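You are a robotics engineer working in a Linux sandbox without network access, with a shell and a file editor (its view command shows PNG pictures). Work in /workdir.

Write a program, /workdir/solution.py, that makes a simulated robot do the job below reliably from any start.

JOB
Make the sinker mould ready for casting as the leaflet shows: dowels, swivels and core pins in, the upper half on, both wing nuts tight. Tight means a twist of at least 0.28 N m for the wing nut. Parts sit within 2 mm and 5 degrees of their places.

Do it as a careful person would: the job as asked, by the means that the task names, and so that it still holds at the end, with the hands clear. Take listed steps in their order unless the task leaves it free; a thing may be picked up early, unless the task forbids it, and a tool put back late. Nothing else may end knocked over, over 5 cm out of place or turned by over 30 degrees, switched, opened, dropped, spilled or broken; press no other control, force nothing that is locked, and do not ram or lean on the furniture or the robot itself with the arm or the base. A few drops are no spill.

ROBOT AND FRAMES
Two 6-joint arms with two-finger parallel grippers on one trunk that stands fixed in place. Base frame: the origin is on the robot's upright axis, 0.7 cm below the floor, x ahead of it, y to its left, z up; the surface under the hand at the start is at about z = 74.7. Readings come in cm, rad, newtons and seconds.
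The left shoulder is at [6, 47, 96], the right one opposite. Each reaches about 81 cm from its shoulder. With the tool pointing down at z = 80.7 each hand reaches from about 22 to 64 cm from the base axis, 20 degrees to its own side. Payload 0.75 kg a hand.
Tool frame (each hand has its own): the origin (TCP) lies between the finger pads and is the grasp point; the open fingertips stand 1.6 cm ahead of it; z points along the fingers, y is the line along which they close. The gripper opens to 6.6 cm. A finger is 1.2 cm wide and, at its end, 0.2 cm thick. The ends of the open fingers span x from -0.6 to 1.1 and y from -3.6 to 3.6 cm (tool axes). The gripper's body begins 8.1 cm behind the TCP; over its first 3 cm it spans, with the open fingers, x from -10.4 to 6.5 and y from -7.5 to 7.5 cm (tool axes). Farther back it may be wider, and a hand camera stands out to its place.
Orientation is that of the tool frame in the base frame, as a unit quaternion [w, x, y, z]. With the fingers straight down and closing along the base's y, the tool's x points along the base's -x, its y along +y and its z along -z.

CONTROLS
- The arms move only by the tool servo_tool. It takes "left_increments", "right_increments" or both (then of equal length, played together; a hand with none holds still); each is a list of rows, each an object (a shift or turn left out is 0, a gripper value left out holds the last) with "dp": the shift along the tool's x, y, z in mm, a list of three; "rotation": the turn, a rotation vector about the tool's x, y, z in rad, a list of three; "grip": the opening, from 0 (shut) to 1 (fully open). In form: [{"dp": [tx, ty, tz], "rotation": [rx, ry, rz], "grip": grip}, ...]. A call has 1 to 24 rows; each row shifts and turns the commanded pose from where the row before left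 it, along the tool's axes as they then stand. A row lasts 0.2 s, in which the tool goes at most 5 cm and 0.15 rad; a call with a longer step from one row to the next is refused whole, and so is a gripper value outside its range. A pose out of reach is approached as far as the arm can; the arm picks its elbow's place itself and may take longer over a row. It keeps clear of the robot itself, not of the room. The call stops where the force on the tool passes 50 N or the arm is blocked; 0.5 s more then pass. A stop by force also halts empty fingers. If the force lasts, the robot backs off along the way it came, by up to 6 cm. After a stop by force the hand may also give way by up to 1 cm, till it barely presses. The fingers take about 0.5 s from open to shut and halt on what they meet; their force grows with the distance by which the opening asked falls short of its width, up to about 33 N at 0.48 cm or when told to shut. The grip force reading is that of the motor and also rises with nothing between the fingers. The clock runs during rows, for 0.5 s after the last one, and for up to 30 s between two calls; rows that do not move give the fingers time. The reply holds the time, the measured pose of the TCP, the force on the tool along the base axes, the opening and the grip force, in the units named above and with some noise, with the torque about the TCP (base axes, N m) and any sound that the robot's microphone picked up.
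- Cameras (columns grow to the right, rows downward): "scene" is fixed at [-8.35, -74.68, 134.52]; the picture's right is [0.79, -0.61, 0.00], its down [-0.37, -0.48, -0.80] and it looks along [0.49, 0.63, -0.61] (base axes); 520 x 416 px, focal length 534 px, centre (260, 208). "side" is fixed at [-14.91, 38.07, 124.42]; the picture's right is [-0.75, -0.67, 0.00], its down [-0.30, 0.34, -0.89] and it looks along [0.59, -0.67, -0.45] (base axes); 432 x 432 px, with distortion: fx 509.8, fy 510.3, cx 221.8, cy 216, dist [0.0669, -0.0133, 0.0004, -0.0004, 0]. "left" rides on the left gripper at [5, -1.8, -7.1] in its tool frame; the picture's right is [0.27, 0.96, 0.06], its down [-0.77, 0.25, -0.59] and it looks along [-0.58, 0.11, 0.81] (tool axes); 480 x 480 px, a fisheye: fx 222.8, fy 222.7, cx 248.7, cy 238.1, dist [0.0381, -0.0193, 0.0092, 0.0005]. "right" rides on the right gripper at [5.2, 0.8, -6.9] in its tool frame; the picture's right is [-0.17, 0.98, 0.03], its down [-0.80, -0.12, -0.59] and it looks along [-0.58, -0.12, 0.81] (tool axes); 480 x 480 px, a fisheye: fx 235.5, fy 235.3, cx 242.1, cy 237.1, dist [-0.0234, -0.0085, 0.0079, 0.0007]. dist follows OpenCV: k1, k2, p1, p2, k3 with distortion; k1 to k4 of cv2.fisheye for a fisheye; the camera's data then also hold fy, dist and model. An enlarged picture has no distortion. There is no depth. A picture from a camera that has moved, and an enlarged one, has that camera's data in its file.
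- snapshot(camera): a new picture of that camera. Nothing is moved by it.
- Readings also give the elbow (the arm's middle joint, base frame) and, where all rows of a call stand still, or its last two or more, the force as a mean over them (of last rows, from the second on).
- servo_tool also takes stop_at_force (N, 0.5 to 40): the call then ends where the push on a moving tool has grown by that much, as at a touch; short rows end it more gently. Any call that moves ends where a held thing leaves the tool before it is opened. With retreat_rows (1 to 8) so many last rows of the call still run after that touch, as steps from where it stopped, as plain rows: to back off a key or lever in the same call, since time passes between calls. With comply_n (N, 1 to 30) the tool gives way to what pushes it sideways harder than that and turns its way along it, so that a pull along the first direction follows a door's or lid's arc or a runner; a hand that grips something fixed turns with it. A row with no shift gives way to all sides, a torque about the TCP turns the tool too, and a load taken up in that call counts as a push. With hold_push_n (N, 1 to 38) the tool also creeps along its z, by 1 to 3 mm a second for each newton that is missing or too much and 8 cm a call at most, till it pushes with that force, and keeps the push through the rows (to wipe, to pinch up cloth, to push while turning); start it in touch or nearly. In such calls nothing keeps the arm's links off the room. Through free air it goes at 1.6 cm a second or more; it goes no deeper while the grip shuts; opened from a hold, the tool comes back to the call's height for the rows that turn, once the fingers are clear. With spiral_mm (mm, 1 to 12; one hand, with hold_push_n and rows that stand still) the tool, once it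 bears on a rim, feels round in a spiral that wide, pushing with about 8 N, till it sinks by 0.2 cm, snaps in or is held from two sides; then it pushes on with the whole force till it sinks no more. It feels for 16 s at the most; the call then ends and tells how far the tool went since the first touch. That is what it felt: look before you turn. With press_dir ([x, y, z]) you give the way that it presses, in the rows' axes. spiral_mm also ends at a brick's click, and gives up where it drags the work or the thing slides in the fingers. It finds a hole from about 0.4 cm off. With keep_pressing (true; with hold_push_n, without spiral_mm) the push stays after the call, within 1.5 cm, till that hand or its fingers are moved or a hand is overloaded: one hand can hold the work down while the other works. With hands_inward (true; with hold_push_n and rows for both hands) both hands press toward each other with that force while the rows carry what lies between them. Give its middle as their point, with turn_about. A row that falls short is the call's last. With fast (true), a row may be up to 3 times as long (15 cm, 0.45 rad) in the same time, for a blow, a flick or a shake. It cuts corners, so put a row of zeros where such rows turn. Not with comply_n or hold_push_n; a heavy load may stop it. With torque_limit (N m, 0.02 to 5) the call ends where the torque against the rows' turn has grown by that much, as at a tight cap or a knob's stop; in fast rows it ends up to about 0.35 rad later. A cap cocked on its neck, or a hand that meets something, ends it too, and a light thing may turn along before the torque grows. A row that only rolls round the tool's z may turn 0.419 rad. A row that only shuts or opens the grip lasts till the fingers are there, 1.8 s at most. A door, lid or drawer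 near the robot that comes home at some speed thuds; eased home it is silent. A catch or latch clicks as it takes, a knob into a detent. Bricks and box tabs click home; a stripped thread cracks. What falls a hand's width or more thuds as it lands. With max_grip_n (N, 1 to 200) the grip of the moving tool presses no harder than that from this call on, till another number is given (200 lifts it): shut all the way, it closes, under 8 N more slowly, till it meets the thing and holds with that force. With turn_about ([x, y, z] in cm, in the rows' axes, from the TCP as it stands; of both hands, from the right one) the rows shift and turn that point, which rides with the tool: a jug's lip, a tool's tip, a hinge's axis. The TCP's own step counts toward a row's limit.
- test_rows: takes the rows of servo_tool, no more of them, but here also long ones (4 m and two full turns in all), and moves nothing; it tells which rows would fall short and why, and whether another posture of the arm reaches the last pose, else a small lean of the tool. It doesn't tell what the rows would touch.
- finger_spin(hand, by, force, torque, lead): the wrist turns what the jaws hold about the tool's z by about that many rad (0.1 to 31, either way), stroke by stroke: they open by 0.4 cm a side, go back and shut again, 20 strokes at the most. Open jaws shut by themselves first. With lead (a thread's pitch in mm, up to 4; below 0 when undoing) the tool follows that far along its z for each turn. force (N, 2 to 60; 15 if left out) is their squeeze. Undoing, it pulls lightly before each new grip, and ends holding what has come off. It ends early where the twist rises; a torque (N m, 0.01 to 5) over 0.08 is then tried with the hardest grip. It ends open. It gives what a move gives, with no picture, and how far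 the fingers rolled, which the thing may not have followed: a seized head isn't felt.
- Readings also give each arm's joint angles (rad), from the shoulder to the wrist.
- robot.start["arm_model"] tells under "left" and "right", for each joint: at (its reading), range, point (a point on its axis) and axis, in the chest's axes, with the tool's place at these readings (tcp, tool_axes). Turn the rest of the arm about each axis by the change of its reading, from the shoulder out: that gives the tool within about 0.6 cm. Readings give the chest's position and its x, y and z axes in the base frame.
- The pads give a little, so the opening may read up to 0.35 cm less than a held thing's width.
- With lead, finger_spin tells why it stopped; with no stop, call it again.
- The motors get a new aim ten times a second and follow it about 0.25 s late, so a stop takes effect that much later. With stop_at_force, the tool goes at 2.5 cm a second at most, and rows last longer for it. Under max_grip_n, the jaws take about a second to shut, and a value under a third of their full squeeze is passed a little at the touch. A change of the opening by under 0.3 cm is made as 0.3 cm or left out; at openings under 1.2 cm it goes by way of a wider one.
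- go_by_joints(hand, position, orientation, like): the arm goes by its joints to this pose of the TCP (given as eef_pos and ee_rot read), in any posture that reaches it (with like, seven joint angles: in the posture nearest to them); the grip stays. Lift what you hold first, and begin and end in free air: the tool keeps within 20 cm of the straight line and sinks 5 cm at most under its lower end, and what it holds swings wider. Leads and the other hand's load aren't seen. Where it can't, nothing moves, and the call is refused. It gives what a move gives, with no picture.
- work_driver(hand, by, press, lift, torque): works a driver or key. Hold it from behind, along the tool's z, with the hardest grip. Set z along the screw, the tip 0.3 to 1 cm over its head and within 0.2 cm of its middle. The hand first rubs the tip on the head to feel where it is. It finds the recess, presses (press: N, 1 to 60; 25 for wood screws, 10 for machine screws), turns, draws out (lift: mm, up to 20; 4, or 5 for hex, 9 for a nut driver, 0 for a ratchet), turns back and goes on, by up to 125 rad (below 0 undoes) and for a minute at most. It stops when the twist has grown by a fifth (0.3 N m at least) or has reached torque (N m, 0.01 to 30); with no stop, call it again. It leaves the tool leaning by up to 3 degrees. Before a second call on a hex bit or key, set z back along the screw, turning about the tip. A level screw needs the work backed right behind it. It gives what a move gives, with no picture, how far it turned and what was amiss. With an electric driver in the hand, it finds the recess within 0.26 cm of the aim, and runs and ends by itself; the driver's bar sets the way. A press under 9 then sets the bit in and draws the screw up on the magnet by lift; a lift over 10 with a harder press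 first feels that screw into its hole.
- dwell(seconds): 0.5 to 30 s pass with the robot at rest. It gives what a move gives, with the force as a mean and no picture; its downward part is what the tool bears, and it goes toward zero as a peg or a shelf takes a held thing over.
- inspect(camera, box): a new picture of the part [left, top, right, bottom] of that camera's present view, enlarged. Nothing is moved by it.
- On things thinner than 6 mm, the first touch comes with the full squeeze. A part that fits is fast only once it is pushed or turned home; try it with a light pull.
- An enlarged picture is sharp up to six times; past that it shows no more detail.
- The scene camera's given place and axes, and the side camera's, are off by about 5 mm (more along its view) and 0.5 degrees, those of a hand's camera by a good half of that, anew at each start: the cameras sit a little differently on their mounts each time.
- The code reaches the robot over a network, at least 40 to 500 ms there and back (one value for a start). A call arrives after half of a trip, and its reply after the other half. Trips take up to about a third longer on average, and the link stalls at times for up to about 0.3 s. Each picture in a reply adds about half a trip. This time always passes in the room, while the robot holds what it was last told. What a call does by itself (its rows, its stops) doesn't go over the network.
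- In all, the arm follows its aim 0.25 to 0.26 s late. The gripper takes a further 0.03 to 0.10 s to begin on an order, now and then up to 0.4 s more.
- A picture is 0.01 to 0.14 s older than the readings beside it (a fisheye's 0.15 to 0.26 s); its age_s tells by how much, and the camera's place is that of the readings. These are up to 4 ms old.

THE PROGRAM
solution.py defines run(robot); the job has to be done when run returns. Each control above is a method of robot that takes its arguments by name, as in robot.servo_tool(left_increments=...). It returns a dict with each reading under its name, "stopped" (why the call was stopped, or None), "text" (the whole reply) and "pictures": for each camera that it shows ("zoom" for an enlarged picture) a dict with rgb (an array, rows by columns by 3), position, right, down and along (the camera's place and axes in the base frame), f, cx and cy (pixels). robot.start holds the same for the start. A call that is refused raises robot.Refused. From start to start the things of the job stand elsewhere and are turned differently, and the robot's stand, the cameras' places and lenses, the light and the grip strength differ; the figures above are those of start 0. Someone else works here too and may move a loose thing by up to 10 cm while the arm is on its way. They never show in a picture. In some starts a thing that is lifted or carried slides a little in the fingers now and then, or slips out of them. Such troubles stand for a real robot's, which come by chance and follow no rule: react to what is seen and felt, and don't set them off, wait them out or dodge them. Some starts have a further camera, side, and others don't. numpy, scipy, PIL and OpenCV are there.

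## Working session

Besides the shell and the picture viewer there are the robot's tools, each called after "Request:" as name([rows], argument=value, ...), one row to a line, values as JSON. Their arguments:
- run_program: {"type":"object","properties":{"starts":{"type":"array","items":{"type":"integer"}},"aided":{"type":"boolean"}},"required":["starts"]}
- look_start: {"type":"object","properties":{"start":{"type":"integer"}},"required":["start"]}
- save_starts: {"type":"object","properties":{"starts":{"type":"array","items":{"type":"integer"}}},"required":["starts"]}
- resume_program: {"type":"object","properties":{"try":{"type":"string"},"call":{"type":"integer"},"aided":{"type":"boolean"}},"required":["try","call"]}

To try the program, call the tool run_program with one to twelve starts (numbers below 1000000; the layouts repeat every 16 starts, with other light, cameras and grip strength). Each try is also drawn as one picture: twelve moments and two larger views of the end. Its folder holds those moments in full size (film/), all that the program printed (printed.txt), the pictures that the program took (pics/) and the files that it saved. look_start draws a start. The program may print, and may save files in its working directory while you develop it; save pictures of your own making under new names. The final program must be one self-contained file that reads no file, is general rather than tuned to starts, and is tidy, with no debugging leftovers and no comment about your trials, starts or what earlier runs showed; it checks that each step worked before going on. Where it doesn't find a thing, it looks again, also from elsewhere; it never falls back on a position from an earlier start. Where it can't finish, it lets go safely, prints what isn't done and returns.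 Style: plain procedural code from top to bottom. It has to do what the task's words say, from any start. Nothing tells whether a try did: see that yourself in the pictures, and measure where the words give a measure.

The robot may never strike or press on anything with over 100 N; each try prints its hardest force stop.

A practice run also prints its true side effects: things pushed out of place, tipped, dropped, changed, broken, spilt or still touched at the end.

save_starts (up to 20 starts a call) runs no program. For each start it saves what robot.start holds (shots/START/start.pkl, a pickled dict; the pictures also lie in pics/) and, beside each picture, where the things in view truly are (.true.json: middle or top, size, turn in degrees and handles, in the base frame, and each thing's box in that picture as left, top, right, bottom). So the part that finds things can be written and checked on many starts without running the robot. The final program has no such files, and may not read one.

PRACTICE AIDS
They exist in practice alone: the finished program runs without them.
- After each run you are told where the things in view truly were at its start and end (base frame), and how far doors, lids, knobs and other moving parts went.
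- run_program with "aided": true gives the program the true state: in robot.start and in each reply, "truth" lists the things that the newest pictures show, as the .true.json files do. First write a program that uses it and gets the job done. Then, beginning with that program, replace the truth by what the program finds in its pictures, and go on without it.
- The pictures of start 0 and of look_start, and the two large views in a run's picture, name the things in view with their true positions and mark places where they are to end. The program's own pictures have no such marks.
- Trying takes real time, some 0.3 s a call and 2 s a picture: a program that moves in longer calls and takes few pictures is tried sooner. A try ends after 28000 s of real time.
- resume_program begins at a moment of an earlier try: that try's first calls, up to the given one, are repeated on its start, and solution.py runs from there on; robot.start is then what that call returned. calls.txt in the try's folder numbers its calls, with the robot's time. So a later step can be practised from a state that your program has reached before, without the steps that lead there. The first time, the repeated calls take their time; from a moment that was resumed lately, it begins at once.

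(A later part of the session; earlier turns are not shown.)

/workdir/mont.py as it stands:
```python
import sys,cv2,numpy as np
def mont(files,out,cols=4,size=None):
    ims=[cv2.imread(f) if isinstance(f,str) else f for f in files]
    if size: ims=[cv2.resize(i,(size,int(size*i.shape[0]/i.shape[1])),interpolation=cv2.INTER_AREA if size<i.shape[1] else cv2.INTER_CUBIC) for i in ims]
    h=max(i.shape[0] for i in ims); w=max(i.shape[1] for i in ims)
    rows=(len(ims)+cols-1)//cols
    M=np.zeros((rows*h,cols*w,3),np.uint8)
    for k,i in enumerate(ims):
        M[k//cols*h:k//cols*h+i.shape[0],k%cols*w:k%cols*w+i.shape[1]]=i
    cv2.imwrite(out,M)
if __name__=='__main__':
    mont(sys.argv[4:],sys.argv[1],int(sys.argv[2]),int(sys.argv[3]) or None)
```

```bash
cd /workdir && cat > dev.py <<'E'
"""Development helpers: recording proxy."""
import pickle, time, numpy as np, cv2
class Rec:
    def __init__(s, robot, fn='log.pkl'):
        s._r=robot; s.start=robot.start; s.Refused=robot.Refused; s._f=open(fn,'wb'); s.n=0
        s._dump('start',{},robot.start,0)
    def _dump(s,name,kw,r,dt):
        r=dict(r); r['pictures']={c:{k:v for k,v in p.items() if k!='rgb'} for c,p in r.get('pictures',{}).items()}
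        pickle.dump((s.n,name,kw,r,dt),s._f); s._f.flush()
    def note(s,**kw): pickle.dump((s.n,'note',kw,{},0),s._f); s._f.flush()
    def __getattr__(s,name):
        f=getattr(s._r,name)
        def g(**kw):
            t=time.time(); s.n+=1
            try: r=f(**kw)
            except s.Refused as e:
                s._dump(name,kw,{'refused':str(e)},time.time()-t); raise
            s._dump(name,kw,r,time.time()-t)
            for p in r.get('pictures',{}).values(): p['n']=s.n
            return r
        return g
def load(run,pics=True):
    out=[]; f=open(run+'/log.pkl','rb')
    while True:
        try: e=pickle.load(f)
        except Exception: break
        if pics:
            for c,p in e[3].get('pictures',{}).items():
                im=cv2.imread(f'{run}/pics/{e[0]:03d}_{c}.png')
                p['rgb']=None if im is None else im[:,:,::-1].copy(); p['n']=e[0]
        out.append(e)
    return out
E
cat > lib0.py <<'E'
import numpy as np, cv2
from scipy.spatial.transform import Rotation as Ro
np.set_printoptions(precision=2,suppress=True,linewidth=200)
def rot(v): return Ro.from_rotvec(v).as_matrix()
def rv(R): return Ro.from_matrix(R).as_rotvec()
def pose(s,h):
    q=s[h+'_ee_rot']; return np.array(s[h+'_eef_pos']),Ro.from_quat(q[1:]+q[:1]).as_matrix()
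DOWN=np.diag([-1.,1,-1])
def project(p,X):
    X=np.atleast_2d(X); C=(X-p['position'])@np.array([p['right'],p['down'],p['along']]).T
    return projc(p,C)
def projc(p,C):
    if p.get('model')=='fisheye':
        r=np.hypot(C[:,0],C[:,1])+1e-12; t=np.arctan2(r,C[:,2]); k=p['dist']
        u=C[:,:2]*(t*(1+k[0]*t**2+k[1]*t**4+k[2]*t**6+k[3]*t**8)/r)[:,None]
    else:
        u=C[:,:2]/C[:,2:]
        if 'dist' in p:
            k=p['dist']; r2=(u**2).sum(1); u=u*(1+k[0]*r2+k[1]*r2**2)[:,None]
    return u*[p['f'],p.get('fy',p['f'])]+[p['cx'],p['cy']]
class B:
    def __init__(s,r): s.r=r; s.s=r.start
    def step(s,h,d,w=(0,0,0),grip=None,still=0,v=3.,**kw):
        p,R=pose(s.s,h); d=np.array(d,float); w=np.array(w,float)
        n=max(1,int(np.ceil(max(np.linalg.norm(d)/v,np.linalg.norm(w)/0.12))))
        rows=[]
        for i in range(n):
            Ri=rot(w*i/n)@R
            row={'dp':(Ri.T@d/n*10).tolist(),'rotation':(Ri.T@w/n).tolist()}
            if grip is not None: row['grip']=grip
            rows.append(row)
        rows+=[{'dp':[0,0,0]}]*still
        for i in range(0,len(rows),24):
            s.s=s.r.servo_tool(**{h+'_increments':rows[i:i+24]},**kw)
            if s.s['stopped']: print('STOP',s.s['stopped']); break
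        return s.s
    def go(s,h,p1,R1,it=2,**kw):
        for i in range(it):
            p,R=pose(s.s,h); s.step(h,p1-p,rv(R1@R.T),**kw)
        p,R=pose(s.s,h); return p-p1,np.degrees(rv(R@R1.T))
E
cat > solution.py <<'E'
import sys; sys.path.insert(0,'/workdir')
from lib0 import *; import dev
def run(robot):
    robot=dev.Rec(robot); b=B(robot); h='right'
    def show(t):
        p,R=pose(b.s,h); print(t,p,np.degrees(rv(R@DOWN.T)),b.s[h+'_wrist_force'],b.s[h+'_moment'],b.s['time_s'])
    T=np.array([42,-25,90.])
    for i in range(5): b.go(h,T,DOWN,1); show('go')
    for i in range(2): b.step(h,[0,0,0]); show('zero')
    for ax in range(3):
        for sg in (1,-1):
            for i in range(8):
                d=np.zeros(3); d[ax]=sg*.1; b.step(h,d); show(f'ax{ax} {sg}')
    r=robot.test_rows(right_increments=[{'dp':[-300,300,0]}]); print(r['text'],r.keys())
    r=robot.test_rows(right_increments=[{'dp':[-10,10,0]}]); print(r['text'])
    for g in (.5,.2,.1,0,1):
        b.step(h,[0,0,0],grip=g); print(g,b.s['right_finger_gap'],b.s['right_gripper_force'],b.s['time_s'])
        if g in (.2,0,1): robot.snapshot(camera=h)
        if g in (.2,0): robot.inspect(camera=h,box=[160,120,320,280])
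    b.go(h,np.array([46,-15.5,88.]),DOWN,2)
    p=robot.snapshot(camera=h)['pictures'][h]
    uv=project(p,np.array([42.6,-15.5,77]))[0]
    for w in (150,80,40):
        r=robot.inspect(camera=h,box=[max(0,uv[0]-w),max(0,uv[1]-w),uv[0]+w,uv[1]+w]); print(r['text'],{k:v for k,v in r['pictures']['zoom'].items() if k!='rgb'})
E
```

```text
(no output)
```

Request:
run_program(starts=[0], aided=true)

```text
start 0: the program ran to its end; ended at 53 s after 73 calls; force stops 0; side effects: none; picture: runs/004_start0/film.png
truly, at the start (base frame, cm): upper mould half middle [39.0, 8.0, 75.5], turned 17.0 degrees; black dowel pin middle [32.4, -3.9, 76.1], turned -64.0 degrees; black dowel pin middle [45.1, -43.2, 76.1], turned -10.0 degrees; brass swivel middle [32.4, -8.0, 75.1], turned 121.0 degrees; brass swivel middle [39.0, 2.5, 75.1], turned -68.0 degrees; brass swivel middle [44.6, -25.8, 75.1], turned 66.0 degrees; red core pin middle [40.9, -30.7, 75.3], turned -97.0 degrees; red core pin middle [33.3, -47.1, 75.3], turned 170.0 degrees; wing nut middle [33.0, -12.7, 75.6], turned 6.0 degrees; wing nut middle [36.2, -41.1, 75.6], turned 156.0 degrees; dowel block middle [47.8, -33.5, 75.3], turned -137.0 degrees; red hook tin middle [36.9, -66.7, 75.5], turned -58.0 degrees; leaflet middle [68.4, -22.9, 87.9], turned -88.0 degrees
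truly, at the end (base frame, cm): upper mould half middle [39.0, 8.0, 75.5], turned 17.0 degrees; black dowel pin middle [32.4, -3.9, 76.1], turned -64.0 degrees; black dowel pin middle [45.1, -43.2, 76.1], turned -10.0 degrees; brass swivel middle [32.4, -8.0, 75.1], turned 121.0 degrees; brass swivel middle [39.0, 2.5, 75.1], turned -68.0 degrees; brass swivel middle [44.6, -25.8, 75.1], turned 66.0 degrees; red core pin middle [40.9, -30.7, 75.3], turned -97.0 degrees; red core pin middle [33.3, -47.1, 75.3], turned 170.0 degrees; wing nut middle [33.0, -12.7, 75.6], turned 6.0 degrees; wing nut middle [36.2, -41.1, 75.6], turned 156.0 degrees; dowel block middle [47.8, -33.5, 75.3], turned -137.0 degrees; leaflet middle [68.4, -22.9, 87.9], turned -88.0 degrees
90.  ] [-0.11  0.46 -0.23] [2.5, 0.9, -0.4] [0.01, -0.09, 0.0] 33.2
ax2 1 [ 41.77 -25.03  89.99] [-0.23  0.69 -0.23] [0.4, 1.2, -1.2] [0.0, -0.07, 0.0] 34.0
ax2 1 [ 41.79 -25.07  90.06] [-0.34  0.69 -0.23] [1.2, 0.7, -1.7] [0.03, -0.11, -0.02] 34.9
ax2 1 [ 41.74 -25.11  90.07] [-0.34  0.92 -0.34] [0.6, 0.3, -2.5] [0.02, -0.09, -0.01] 35.7
ax2 1 [ 41.7  -25.15  90.19] [-0.34  0.92 -0.23] [0.5, -0.3, -1.4] [0.03, -0.08, 0.04] 36.5
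ax2 1 [ 41.7  -25.15  90.19] [-0.34  0.92 -0.23] [1.2, 1.1, -1.0] [0.02, -0.11, 0.0] 37.2
ax2 1 [ 41.71 -25.16  90.26] [-0.34  1.03 -0.23] [1.3, 0.2, -1.5] [0.02, -0.11, 0.0] 38.0
ax2 -1 [ 41.71 -25.16  90.26] [-0.34  1.03 -0.23] [1.1, 0.7, -1.7] [-0.01, -0.05, 0.03] 38.8
ax2 -1 [ 41.71 -25.16  90.26] [-0.34  1.03 -0.23] [1.9, 0.8, -1.0] [-0.01, -0.01, 0.0] 39.5
ax2 -1 [ 41.71 -25.16  90.26] [-0.34  1.03 -0.23] [1.1, 0.7, -1.2] [-0.05, -0.04, -0.01] 40.3
ax2 -1 [ 41.71 -25.16  90.26] [-0.34  1.03 -0.23] [1.4, 0.2, -1.0] [-0.02, 0.02, -0.01] 41.0
ax2 -1 [ 41.74 -25.13  90.26] [-0.34  0.8  -0.23] [2.1, 0.6, -1.6] [-0.08, 0.09, 0.01] 41.8
ax2 -1 [ 41.79 -25.14  90.27] [-0.23  0.69 -0.23] [1.0, 0.5, -0.1] [-0.1, 0.07, -0.03] 42.5
ax2 -1 [ 41.9  -25.05  90.28] [ 0.    0.34 -0.23] [1.6, 1.2, -0.3] [-0.08, 0.05, 0.02] 43.3
ax2 -1 [ 41.95 -25.02  90.28] [ 0.    0.34 -0.23] [2.7, 1.0, -0.4] [-0.09, 0.08, 0.0] 44.1
right hand would fall short: row 1 (row 1: the arm is stretched; short by 25.4 cm and 0.0 rad; no clear posture reaches the last pose from here) dict_keys(['stopped', 'text', 'right hand would fall short', 'truth', 'pictures'])
every row is in reach
0.5 3.29 0.1 45.2
0.2 1.3 0.1 46.1
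0.1 0.59 0.1 47.5
0 0.0 26.5 48.8
1 6.57 0.2 50.2
0.48 times; it has an f, cx and cy of its own {'position': array([ 40.9 , -14.67,  94.85]), 'right': array([ 0.17,  0.98, -0.03]), 'down': array([ 0.8 , -0.12,  0.59]), 'along': array([ 0.58, -0.12, -0.81]), 'f': 111.9, 'cx': 239.8, 'cy': 239.8, 'age_s': 0.214, 'n': 71}
1.81 times; it has an f, cx and cy of its own {'position': array([ 40.91, -14.67,  94.85]), 'right': array([ 0.17,  0.98, -0.03]), 'down': array([ 0.8 , -0.12,  0.59]), 'along': array([ 0.58, -0.12, -0.81]), 'f': 427.0, 'cx': 242.7, 'cy': 561.5, 'age_s': 0.204, 'n': 72}
4.14 times; it has an f, cx and cy of its own {'position': array([ 40.91, -14.67,  94.85]), 'right': array([ 0.17,  0.98, -0.03]), 'down': array([ 0.8 , -0.12,  0.59]), 'along': array([ 0.58, -0.12, -0.81]), 'f': 975.3, 'cx': 244.8, 'cy': 847.4, 'age_s': 0.194, 'n': 73}
```

```bash
cd /workdir; head -42 runs/004_start0/printed.txt; python3 -c "
import dev,numpy as np
L=dev.load('runs/004_start0')
for n in ('servo_tool','inspect','snapshot'): print(n,np.round([e[4] for e in L if e[1]==n][:12],2))
"; cd runs/004_start0/pics; ls; python3 /workdir/mont.py /workdir/tmp/a.png 3 0 $(ls 0[5-9]*.png)
```

```text
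go [ 41.88 -25.1   89.89] [-0.46  0.34  0.  ] [-1.4, -1.8, 0.3] [-0.03, 0.1, 0.01] 2.4
go [ 42.11 -24.93  89.86] [-0.11 -0.11  0.  ] [0.1, 0.9, -0.2] [-0.05, 0.04, 0.0] 3.1
go [ 42.11 -24.93  89.86] [ 0.   -0.11  0.11] [1.1, 0.9, 0.7] [-0.08, 0.04, 0.02] 3.9
go [ 42.02 -25.    89.81] [-0.11  0.    0.11] [3.1, 2.3, -0.7] [-0.03, -0.02, 0.02] 4.7
go [ 42.03 -25.01  89.81] [-0.11  0.    0.11] [2.1, 1.1, -1.3] [0.0, -0.12, 0.02] 5.5
zero [ 42.03 -25.01  89.81] [-0.11  0.    0.11] [2.2, 2.2, -0.6] [0.04, -0.09, 0.01] 6.2
zero [ 42.03 -25.01  89.81] [-0.11  0.    0.11] [1.9, 2.2, -1.0] [0.0, -0.11, 0.01] 7.0
ax0 1 [ 41.99 -25.04  89.81] [-0.23  0.11  0.11] [2.1, 1.4, -1.5] [0.04, -0.08, 0.03] 7.7
ax0 1 [ 41.97 -25.05  89.81] [-0.23  0.23  0.11] [0.6, 0.0, -0.9] [0.02, -0.11, -0.02] 8.5
ax0 1 [ 42.01 -25.04  89.86] [-0.23  0.23  0.11] [-0.6, -0.1, -0.8] [0.05, -0.06, 0.02] 9.2
ax0 1 [ 42.14 -25.09  89.91] [-0.11  0.11  0.11] [-0.8, -0.7, -1.6] [0.02, -0.06, 0.03] 10.0
ax0 1 [ 42.19 -25.06  89.96] [-0.11  0.    0.11] [-0.4, -0.1, -1.6] [0.01, -0.12, 0.01] 10.8
ax0 1 [ 42.23 -25.05  90.08] [-0.11  0.    0.11] [-0.3, -0.8, -0.3] [0.03, -0.11, 0.03] 11.6
ax0 1 [ 42.4  -25.03  90.21] [ 0.   -0.23  0.11] [-0.9, -0.5, -0.8] [0.05, -0.11, -0.02] 12.3
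ax0 1 [ 42.55 -25.05  90.36] [ 0.23 -0.34  0.11] [-1.8, -1.7, -1.0] [0.03, -0.09, 0.01] 13.2
ax0 -1 [ 42.54 -25.02  90.47] [ 0.34 -0.11 -0.11] [-0.6, -0.2, -0.1] [-0.01, -0.06, 0.0] 14.0
ax0 -1 [ 42.54 -25.02  90.47] [ 0.34 -0.11 -0.11] [-0.1, 0.1, 0.5] [-0.01, -0.03, -0.03] 14.7
ax0 -1 [ 42.49 -25.05  90.43] [ 0.23  0.   -0.11] [1.9, 0.7, 0.9] [-0.05, 0.0, 0.03] 15.5
ax0 -1 [ 42.44 -25.11  90.38] [ 0.11  0.11 -0.11] [1.8, 1.5, -0.6] [-0.02, 0.03, 0.03] 16.3
ax0 -1 [ 42.29 -25.19  90.2 ] [ 0.    0.34 -0.11] [2.9, 1.1, 0.7] [-0.06, 0.08, 0.03] 17.1
ax0 -1 [ 42.21 -25.26  90.06] [-0.11  0.34 -0.23] [2.7, 1.8, 0.5] [-0.06, 0.08, 0.02] 17.9
ax0 -1 [ 42.1  -25.29  89.95] [-0.23  0.57 -0.34] [2.7, 1.3, -0.5] [-0.07, 0.07, 0.03] 18.6
ax0 -1 [ 42.06 -25.25  89.93] [-0.23  0.57 -0.34] [2.2, 1.6, -1.6] [-0.07, 0.08, 0.01] 19.4
ax1 1 [ 42.03 -25.18  89.92] [-0.23  0.57 -0.34] [1.7, 1.7, -0.8] [-0.06, 0.05, 0.01] 20.2
ax1 1 [ 41.97 -25.12  89.94] [-0.23  0.57 -0.34] [1.7, 1.1, -0.5] [-0.04, 0.05, 0.04] 20.9
ax1 1 [ 41.86 -24.98  89.92] [-0.23  0.57 -0.34] [0.8, -0.1, -0.9] [-0.02, 0.04, 0.01] 21.7
ax1 1 [ 41.86 -24.97  89.92] [-0.23  0.57 -0.34] [-1.0, -0.2, -1.5] [0.01, -0.06, 0.01] 22.5
ax1 1 [ 41.92 -24.88  89.99] [-0.11  0.46 -0.34] [-0.8, -1.2, -0.5] [-0.01, -0.01, 0.04] 23.2
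ax1 1 [ 41.84 -24.8   90.01] [-0.11  0.46 -0.34] [0.6, 0.8, -0.9] [-0.06, -0.01, 0.06] 24.0
ax1 1 [ 41.79 -24.66  90.01] [-0.11  0.46 -0.34] [-1.2, -0.6, -0.4] [-0.04, -0.01, 0.01] 24.8
ax1 1 [ 41.86 -24.58  90.09] [ 0.    0.34 -0.46] [-1.2, -1.0, -0.1] [-0.01, -0.04, 0.0] 25.6
ax1 -1 [ 41.86 -24.58  90.1 ] [ 0.    0.34 -0.46] [-0.4, -1.2, -0.3] [0.0, -0.05, 0.0] 26.3
ax1 -1 [ 41.86 -24.58  90.1 ] [ 0.    0.34 -0.46] [-1.2, 0.1, 0.2] [0.01, -0.06, 0.01] 27.1
ax1 -1 [ 41.86 -24.58  90.1 ] [ 0.    0.34 -0.46] [-0.5, 0.3, -0.9] [0.02, -0.08, 0.02] 27.9
ax1 -1 [ 41.92 -24.64  90.12] [ 0.    0.34 -0.34] [0.3, 0.4, -1.2] [0.01, -0.04, 0.02] 28.6
ax1 -1 [ 41.98 -24.74  90.11] [ 0.    0.34 -0.34] [1.1, 1.0, -0.8] [-0.01, -0.04, 0.04] 29.4
ax1 -1 [ 41.99 -24.75  90.11] [ 0.    0.34 -0.34] [1.7, 0.1, -0.1] [-0.03, 0.0, -0.02] 30.1
ax1 -1 [ 41.95 -24.83  90.01] [-0.11  0.34 -0.34] [2.7, 2.3, -1.0] [-0.01, 0.03, 0.02] 30.9
ax1 -1 [ 41.85 -24.96  89.88] [-0.23  0.57 -0.34] [2.5, 1.8, -1.3] [-0.11, 0.03, 0.03] 31.7
ax2 1 [ 41.85 -24.96  89.97] [-0.11  0.46 -0.23] [2.5, 1.5, -0.6] [-0.06, -0.02, 0.01] 32.4
ax2 1 [ 41.86 -24.96  90.  ] [-0.11  0.46 -0.23] [2.5, 0.9, -0.4] [0.01, -0.09, 0.0] 33.2
ax2 1 [ 41.77 -25.03  89.99] [-0.23  0.69 -0.23] [0.4, 1.2, -1.2] [0.0, -0.07, 0.0] 34.0
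servo_tool [1.19 0.39 0.4  0.41 0.4  0.48 0.35 0.35 0.37 0.37 0.38 0.37]
inspect [0.52 0.47 0.51 0.56 0.49]
snapshot [0.7  0.65 0.56 0.58]
000_left.json
000_left.png
000_right.json
000_right.png
000_scene.json
000_scene.png
000_side.json
000_side.png
068_right.json
068_right.png
069_zoom.json
069_zoom.png
073_right.json
073_right.png
074_zoom.json
074_zoom.png
076_right.json
076_right.png
079_right.json
079_right.png
080_zoom.json
080_zoom.png
081_zoom.json
081_zoom.png
082_zoom.json
082_zoom.png[ WARN:0@0.037] global loadsave.cpp:275 findDecoder imread_('runs/004_start0/pics/060_right.png'): can't open/read file: check file path/integrity
[ WARN:0@0.037] global loadsave.cpp:275 findDecoder imread_('runs/004_start0/pics/061_zoom.png'): can't open/read file: check file path/integrity
[ WARN:0@0.037] global loadsave.cpp:275 findDecoder imread_('runs/004_start0/pics/064_right.png'): can't open/read file: check file path/integrity
[ WARN:0@0.037] global loadsave.cpp:275 findDecoder imread_('runs/004_start0/pics/065_zoom.png'): can't open/read file: check file path/integrity
[ WARN:0@0.037] global loadsave.cpp:275 findDecoder imread_('runs/004_start0/pics/067_right.png'): can't open/read file: check file path/integrity
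[ WARN:0@0.037] global loadsave.cpp:275 findDecoder imread_('runs/004_start0/pics/070_right.png'): can't open/read file: check file path/integrity
[ WARN:0@0.037] global loadsave.cpp:275 findDecoder imread_('runs/004_start0/pics/071_zoom.png'): can't open/read file: check file path/integrity
[ WARN:0@0.037] global loadsave.cpp:275 findDecoder imread_('runs/004_start0/pics/072_zoom.png'): can't open/read file: check file path/integrity
[ WARN:0@0.037] global loadsave.cpp:275 findDecoder imread_('runs/004_start0/pics/073_zoom.png'): can't open/read file: check file path/integrity
```

View /workdir/tmp/a.png

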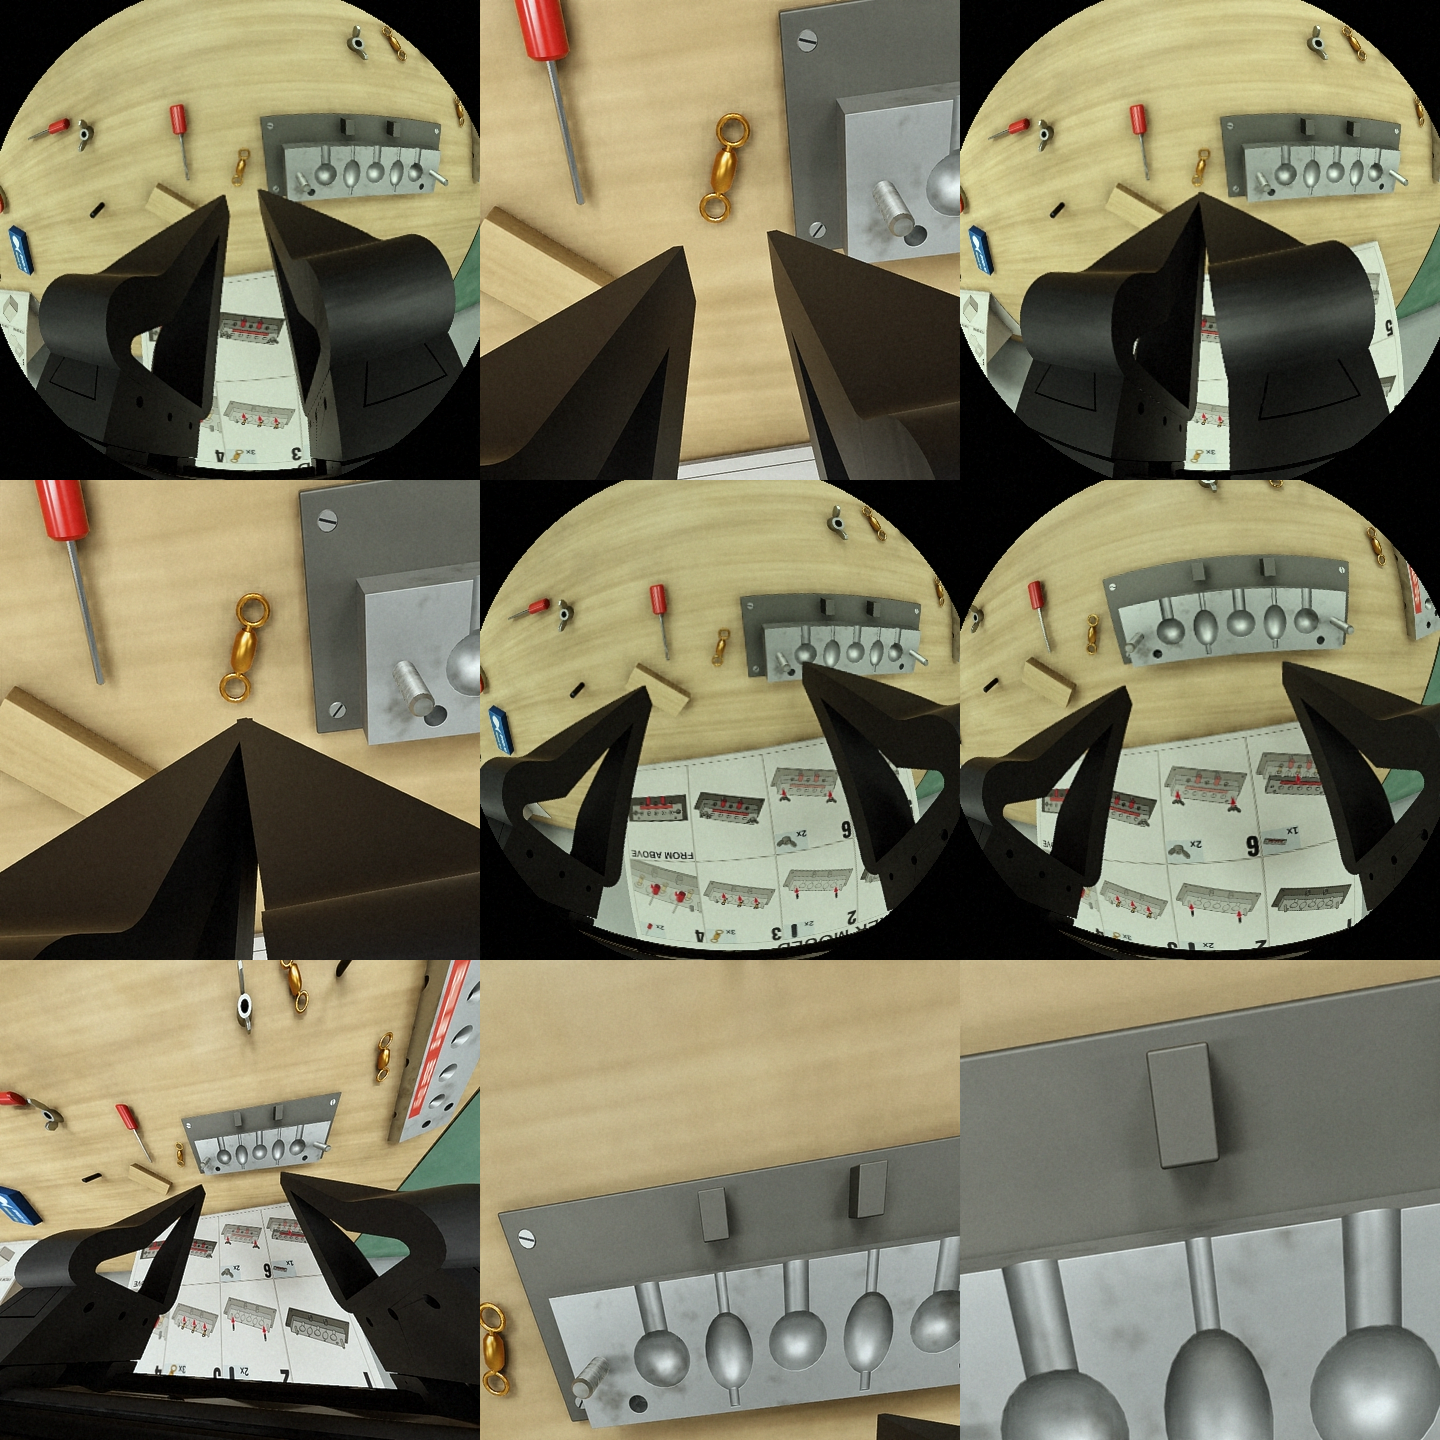

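```bash
cd /workdir && python3 - <<'E'
import re
s=open('dev.py').read()
s=s[:s.index('def load')]+'''
import glob, os
class Lazy(dict):
    def __missing__(s,k):
        if k=='rgb': return cv2.imread(s['file'])[:,:,::-1].copy()
        raise KeyError(k)
def load(run):
    if not os.path.isdir(str(run)): run=glob.glob('/workdir/runs/%03d_*'%int(run))[0]
    out=[]; f=open(run+'/log.pkl','rb')
    files=sorted((int(os.path.basename(x).split('_')[0]),os.path.basename(x)[:-4].split('_')[1],x) for x in glob.glob(run+'/pics/*.png'))
    by={}
    for n,c,x in files: by.setdefault(c,[]).append(x)
    while True:
        try: e=pickle.load(f)
        except Exception: break
        for c,p in list(e[3].get('pictures',{}).items()):
            p=Lazy(p); p['file']=by[c].pop(0) if by.get(c) else None; p['n']=e[0]; e[3]['pictures'][c]=p
        out.append(e)
    return out
'''
open('dev.py','w').write(s)
import pickle,numpy as np,json,glob
px=[(283,200),(270,240),(275,205),(295,208),(180,249),(170,244),(207,231),(268,181),(197,236),(308,213),(215,228),(278,196),(237,227),(243,205),(313,212),(237,234)]
M={}
for i,(u,v) in enumerate(px):
    p=pickle.load(open(f'shots/{i}/start.pkl','rb'))['pictures']['scene']
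    T=[t for f in glob.glob(f'shots/{i}/pics/*.true.json') for t in json.load(open(f))['things'] if t['name']=='upper mould half'][0]
    s=T['size'][0]/19.6; z=T['foot_top_z'][0]
    r=p['right']*(u-p['cx'])/p['f']+p['down']*(v-p['cy'])/p['f']+p['along']
    X=p['position']+r*(z+2.4-p['position'][2])/r[2]
    M[i]=(X,s,z); print(i,X.round(1),round(s,3),'reach L %.0f R %.0f'%(np.hypot(X[0]-6,X[1]-47),np.hypot(X[0]-6,X[1]+47)))
pickle.dump(M,open('rough.pkl','wb'))
E
sed -n 55,82p runs/004_start0/calls.txt | tr '\n' ';'
```

```text
0 [ 42.6 -15.6  77.1] 0.939 reach L 72 R 48
1 [44.1  5.1 77. ] 0.98 reach L 57 R 65
2 [49.6  0.6 76.9] 1.066 reach L 64 R 65
3 [56.   3.4 76. ] 0.98 reach L 66 R 71
4 [51.6 -4.3 77.1] 1.01 reach L 69 R 62
5 [48.3  2.4 77.1] 0.954 reach L 61 R 65
6 [ 53.8 -10.4  75.7] 1.036 reach L 75 R 60
7 [ 48.3 -23.5  75.5] 1.056 reach L 82 R 48
8 [53.4 -1.2 75.7] 0.959 reach L 68 R 66
9 [39.8 10.2 75.6] 0.969 reach L 50 R 66
10 [51.3  1.1 75.4] 0.923 reach L 65 R 66
11 [40.2 13.7 76.3] 1.046 reach L 48 R 70
12 [54.3 -3.4 75.8] 0.99 reach L 70 R 65
13 [39.5  0.4 76.3] 0.959 reach L 57 R 58
14 [52.1 -0.9 75.4] 1.077 reach L 66 R 65
15 [43.7  6.3 76.8] 1.026 reach L 55 R 65
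55 44.1 s servo_tool;56 44.1 s test_rows;57 44.2 s test_rows;58 45.2 s servo_tool;59 46.1 s servo_tool;60 46.2 s snapshot;61 46.3 s inspect;62 47.5 s servo_tool;63 48.8 s servo_tool;64 48.9 s snapshot;65 49.0 s inspect;66 50.2 s servo_tool;67 50.2 s snapshot;68 51.7 s servo_tool;69 52.5 s servo_tool;70 52.5 s snapshot;71 52.6 s inspect;72 52.7 s inspect;73 52.8 s inspect;
```

```bash
cd /workdir && cat >> lib0.py <<'E'
SG={'left':-1.,'right':1.}
L1,L2,L3,OFF=30.585,30.0,19.98,0.196
def Rz(a): return rot([0,0,a])
def Ry(a): return rot([0,a,0])
def Rx(a): return rot([a,0,0])
def fk(h,q,full=False):
    g=SG[h]; S=np.array([6,-47*g,96.]); A=Rz(g*q[0]); E=S+A@Ry(q[1]+OFF)@[0,0,L1]; Bm=A@Ry(q[1]+q[2]); W=E+Bm@[0,0,L2]
    C=Bm@Rz(g*q[3]); R=C@Ry(q[4])@Rz(g*q[5]); p=W+R[:,2]*L3
    if full: return p,R,np.array([S,S,E,W,W,W]),np.array([g*A[:,2],A[:,1],A[:,1],g*Bm[:,2],C[:,1],g*R[:,2]])
    return p,R
def jac(h,q):
    p,R,P,A=fk(h,q,True); return np.vstack([np.cross(A,p-P).T,A.T])
def ik(h,p,R):
    g=SG[h]; W=p-R[:,2]*L3-[6,-47*g,96.]; az=np.arctan2(W[1],W[0]); d=np.linalg.norm(W)
    if d>L1+L2: return None
    e=np.arccos((d*d-L1*L1-L2*L2)/(2*L1*L2)); a=np.arctan2(np.hypot(W[0],W[1]),W[2])-np.arctan2(L2*np.sin(e),L1+L2*np.cos(e))
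    M=(Rz(az)@Ry(a+e)).T@R
    return np.array([g*az,a-OFF,e+OFF,g*np.arctan2(M[1,2],M[0,2]),np.arccos(M[2,2]),g*np.arctan2(M[2,1],-M[2,0])])
def joints(s,h): return np.delete(s[h+'_joint angles'],2)
def cmds(L,h,c0=None):
    p,R=c0 or pose(L[0][3],h); out=[]
    for n,name,kw,r,dt in L[1:]:
        if name=='servo_tool' and h+'_increments' in kw and 'refused' not in r:
            for row in kw[h+'_increments']:
                p=p+R@np.array(row.get('dp',[0,0,0]))/10; R=R@rot(row.get('rotation',[0,0,0]))
            out.append((n,p,R,r))
    return out
E
python3 - <<'E'
import dev; from lib0 import *
L=dev.load(4); h='right'
for n,p,R,r in cmds(L,h)[::2]:
    pm,Rm=pose(r,h); q=ik(h,pm,Rm); qc=ik(h,p,R); J=jac(h,q)
    tau=J[:3].T@r[h+'_wrist_force']/100+J[3:].T@r[h+'_moment']
    print(n,(p-pm),((qc-q)*1000).round(0),tau,((q-joints(r,h))*1000).round(1))
E
```

```text
1 [0.12 0.1  0.11] [-1. -2. -0.  4. -7. -3.] [-0.33  0.11  0.72 -0.13  0.53 -0.01] [-0.2 -2.   1.7 -1.1 -1.8  3.5]
3 [-0.1  -0.04  0.39] [ -3. -13.   5.   8.   0.  -5.] [ 0.1  -0.31 -0.58 -0.02 -0.21 -0.02] [-0.9  0.4  0.1  0.8 -0.6  1.6]
5 [-0.15 -0.04  0.77] [ -4. -20.   3.  12.   8.  -3.] [-0.05  0.3  -0.53 -0.09 -0.58 -0.02] [ 0.8 -0.6  0.4  0.1 -0.2  1.6]
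7 [-0.15 -0.04  0.77] [ -4. -20.   3.  12.   8.  -3.] [ 0.38  0.16 -0.73  0.1  -0.65 -0.01] [ 0.8 -0.6  0.4  0.1 -0.2  1.6]
9 [0.11 0.   0.77] [ -6. -16.  -4.  12.   6.  -5.] [-0.15  0.24 -0.03 -0.08 -0.21  0.02] [ 0.5 -0.1 -0.4  0.5  1.5  1.2]
11 [0.14 0.04 0.67] [ -6. -11.  -7.  11.   8.  -4.] [-0.05  0.68  0.71 -0.06  0.15 -0.03] [-0.7  0.6 -0.1  1.3 -1.2  0.6]
13 [0.25 0.   0.5 ] [-8. -6. -9. 12.  6. -7.] [-0.19  0.06  0.19 -0.14  0.02 -0.03] [ 0.5  0.1 -0.6  0.1  1.1  1.3]
15 [ 0.13 -0.    0.22] [-6. -0. -8. 10.  7. -4.] [-0.22  0.47  0.96 -0.12  0.39 -0.01] [-0.3 -0.4  0.9  0.4 -0.2 -0.5]
17 [-0.06 -0.03  0.11] [-2. -5.  4.  6. -2. -3.] [ 0.03 -0.23 -0.15  0.02 -0.01  0.03] [ 0.6 -0.2 -0.3  1.5 -0.7  0.8]
19 [-0.16  0.06  0.2 ] [  0. -11.  10.   7.  -7.  -1.] [ 0.18  0.16 -0.55  0.05 -0.43 -0.03] [ 0.7  0.3 -0.9  0.   1.8  1.4]
21 [-0.13  0.21  0.52] [  2. -16.   5.   9.  -4.  -1.] [ 0.08 -0.3  -1.09  0.01 -0.55 -0.02] [ 1.  -0.3  0.7 -1.5 -1.7  2.4]
23 [-0.18  0.2   0.65] [  3. -21.   9.   8.  -6.  -3.] [ 0.11  0.61 -0.35  0.02 -0.44 -0.01] [ 0.9  0.5 -0.7 -1.1  0.4  2.1]
25 [-0.09  0.27  0.64] [  3. -18.   4.   8.  -5.  -2.] [ 0.06  0.15 -0.46 -0.01 -0.34 -0.04] [-0.4  0.1 -0.4 -1.   0.5  2.8]
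27 [0.02 0.32 0.67] [  3. -15.  -2.   8.  -2.  -3.] [ 0.16  0.63  0.66  0.04  0.13 -0.01] [ 0.  -0.1  0.7 -1.  -0.4  2.2]
29 [0.04 0.35 0.58] [  3. -11.  -4.   7.  -1.  -2.] [ 0.21  0.35 -0.04 -0.01 -0.16 -0.06] [ 0.4 -0.8  0.5 -0.2 -0.2  1.2]
31 [0.02 0.33 0.5 ] [ 4. -9. -4.  6.  0. -3.] [-0.09  0.11  0.5  -0.07  0.28  0.  ] [0.2 0.4 0.7 0.5 0.6 1.8]
33 [0.02 0.13 0.49] [ -0. -12.   1.   7.  -2.  -7.] [ 0.31 -0.08  0.2   0.11  0.14 -0.01] [0.2 0.2 0.5 0.5 0.9 1.8]
35 [-0.04 -0.01  0.47] [ -2. -15.   7.   7.  -4.  -7.] [ 0.1   0.44  0.14  0.01 -0.13 -0.02] [ 0.3  0.5 -0.7  0.5  1.8  0.9]
37 [-0.11 -0.1   0.47] [ -3. -19.  11.   7.  -6.  -8.] [-0.36 -0.03 -0.44 -0.16 -0.28  0.02] [ 0.2  0.7 -0.6  0.5  1.6  1.8]
39 [ 0.03 -0.09  0.7 ] [ -6. -21.   7.   8.  -4. -11.] [ 0.12  0.44 -0.57 -0.04 -0.53 -0.03] [ 0.3  0.4 -0.6 -1.  -1.6  3.5]
41 [ 0.02 -0.09  0.78] [ -5. -21.   4.   7.   1.  -8.] [-0.23 -0.07 -0.82 -0.13 -0.6   0.  ] [-0.1 -0.7 -0.3 -0.3 -1.6  0.8]
43 [0.08 0.01 0.92] [ -5. -23.   1.   9.   0.  -8.] [-0.03  0.52 -0.1  -0.03 -0.39  0.02] [ 1.2 -0.7 -0.8 -1.7  0.5  2.6]
45 [0.17 0.09 0.99] [ -3. -22.  -2.   7.  -0.  -6.] [-0.18  0.49  0.21 -0.13 -0.14 -0.04] [-0.3  0.  -0.5  0.5 -0.1  0.2]
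47 [0.16 0.1  1.12] [ -2. -25.  -2.   5.   1.  -4.] [-0.21  0.45 -0.09 -0.13 -0.35  0.  ] [-1.1  0.2 -1.3  1.7  0.2 -1. ]
49 [0.16 0.1  0.92] [ -2. -22.   1.   5.  -5.  -4.] [-0.13  0.3  -0.4  -0.07 -0.41  0.  ] [-1.1  0.2 -1.3  1.7  0.2 -1. ]
51 [0.17 0.1  0.72] [ -2. -20.   4.   5. -11.  -4.] [-0.24  0.37 -0.12 -0.1  -0.24  0.01] [-1.1  0.2 -1.3  1.7  0.2 -1. ]
53 [0.09 0.09 0.51] [ -2. -15.   5.   7. -10.  -5.] [-0.07  0.09 -0.22 -0.05 -0.11  0.03] [-1.  -1.3  0.6  0.1 -0.3 -0.3]
55 [-0.07 -0.03  0.3 ] [ -3. -14.  11.   7. -10.  -5.] [-0.23  0.12 -0.69 -0.13 -0.45  0.  ] [-0.7  0.2 -2.2  0.4  1.7 -0.1]
59 [-0.04 -0.03  0.39] [ -3. -13.   6.   6.  -3.  -5.] [ 0.16 -0.09 -0.41  0.02 -0.19  0.  ] [-0.7 -1.   1.   1.2 -1.  -0.4]
63 [-0.04 -0.03  0.39] [ -3. -13.   6.   6.  -3.  -5.] [-0.26 -0.28 -0.73 -0.13 -0.35  0.  ] [-0.7 -1.   1.   1.2 -1.  -0.4]
68 [-0.04  0.22  0.04] [ 3.  2. -4.  3.  0.  4.] [ 0.06  0.59  1.1   0.04  0.58 -0.01] [-0.   2.3 -3.  -0.9  2.8  0.7]
```

```bash
cd /workdir && cat >> lib0.py <<'E'
LO=np.array([-3.0,-1.78,0.25,-3.0,-1.8,-2.95]); HI=np.array([3.0,1.2,3.0,3.0,2.15,2.95])
def okq(q): return q is not None and (q>LO).all() and (q<HI).all()
class C(B):
    def __init__(s,r):
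        B.__init__(s,r); s.cmd={h:pose(r.start,h) for h in SG}
    def path(s,h,poses,grip=None,**kw):
        for i in range(0,len(poses),24):
            rows=[]
            for p1,R1 in poses[i:i+24]:
                p,R=s.cmd[h]; row={'dp':(R.T@(p1-p)*10).tolist(),'rotation':rv(R.T@R1).tolist()}
                if grip is not None: row['grip']=grip
                rows.append(row); s.cmd[h]=(p1,R1)
            s.s=s.r.servo_tool(**{h+'_increments':rows},**kw)
            if s.s['stopped']: print('STOP',s.s['stopped']); break
    def jgo(s,h,q1):
        q0=ik(h,*s.cmd[h]); n=1
        while True:
            P=[fk(h,q0+(q1-q0)*i/n) for i in range(n+1)]
            if all(np.linalg.norm(a[0]-b[0])<3.5 and np.linalg.norm(rv(a[1].T@b[1]))<.14 for a,b in zip(P,P[1:])): break
            n+=1
        s.path(h,P[1:])
    def cam(s,h):
        c=s.r.start['pictures'][h]; p0,R0=pose(s.r.start,h); p,R=pose(s.s,h); M=R@R0.T; c=dict(c)
        c['position']=p+M@(c['position']-p0)
        for k in ('right','down','along'): c[k]=M@c[k]
        return c
    def zoom(s,h,X,m=4):
        c=s.cam(h) if h in SG else s.r.start['pictures'][h]
        uv=project(c,X); H,W=c['rgb'].shape[:2]; a=np.maximum(uv.min(0)-m,0); b=np.minimum(uv.max(0)+m,[W,H])
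        return s.r.inspect(camera=h,box=[int(a[0]),int(a[1]),int(b[0]),int(b[1])])['pictures']['zoom']
def which(robot):
    import pickle
    for i in range(16):
        d=pickle.load(open(f'/workdir/shots/{i}/start.pkl','rb'))
        if np.abs(np.array(d['left_eef_pos']+d['right_eef_pos'])-(robot.start['left_eef_pos']+robot.start['right_eef_pos'])).max()<1: return i
E
cat > solution.py <<'E'
import sys; sys.path.insert(0,'/workdir')
from lib0 import *; import dev, pickle
def run(robot):
    robot=dev.Rec(robot); b=C(robot); i=which(robot); M,sc,z0=pickle.load(open('/workdir/rough.pkl','rb'))[i]
    rng=np.random.default_rng(i)
    box=M+np.array([[x,y,0] for x in (-7,5) for y in (-13,13)])
    park={h:ik(h,np.array([30,-52*SG[h],100.]),DOWN) for h in SG}
    for h in SG: b.jgo(h,park[h])
    for c in ('scene','side'):
        robot.snapshot(camera=c); b.zoom(c,box)
    for h in SG:
        n=0
        for t in range(4000):
            if n==22: break
            p=M+rng.uniform([-18,-22,9],[0,22,20]); tv=np.append(rng.normal(0,.3,2),0)
            if np.linalg.norm(tv)>.6: continue
            R=rot(tv)@Rz(rng.uniform(-2.5,2.5))@DOWN; q=ik(h,p,R)
            if not okq(q) or q[2]<.5 or q[4]<.4: continue
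            cp=p+R@[5,0,-7]; d=M-cp; d/=np.linalg.norm(d)
            if d@R@[-.05,0,1]<.88: continue
            if n==0: b.jgo(h,(q+park[h])/2-[0,.1,0,0,0,0])
            q0=ik(h,*b.cmd[h])
            if min(fk(h,q0+(q-q0)*u)[0][2] for u in np.linspace(0,1,9))<M[2]+8: continue
            if max(fk(h,q0+(q-q0)*u)[0][0] for u in np.linspace(0,1,9))>M[0]+2: continue
            b.jgo(h,q); b.path(h,[b.cmd[h]]); n+=1
            try: b.zoom(h,box,12)
            except robot.Refused as e: print(e)
            if n%5==0: robot.snapshot(camera=h)
            if n in (8,16):
                robot.note(stair=h)
                for k in range(24):
                    if k%6==0: sg=rng.choice([-1,1],6)
                    q=q+sg*rng.uniform(.001,.008,6); b.path(h,[fk(h,q)]*2)
                robot.note(stair=None)
        b.jgo(h,(ik(h,*b.cmd[h])+park[h])/2-[0,.1,0,0,0,0]); b.jgo(h,park[h])
E
```

```text
(no output)
```

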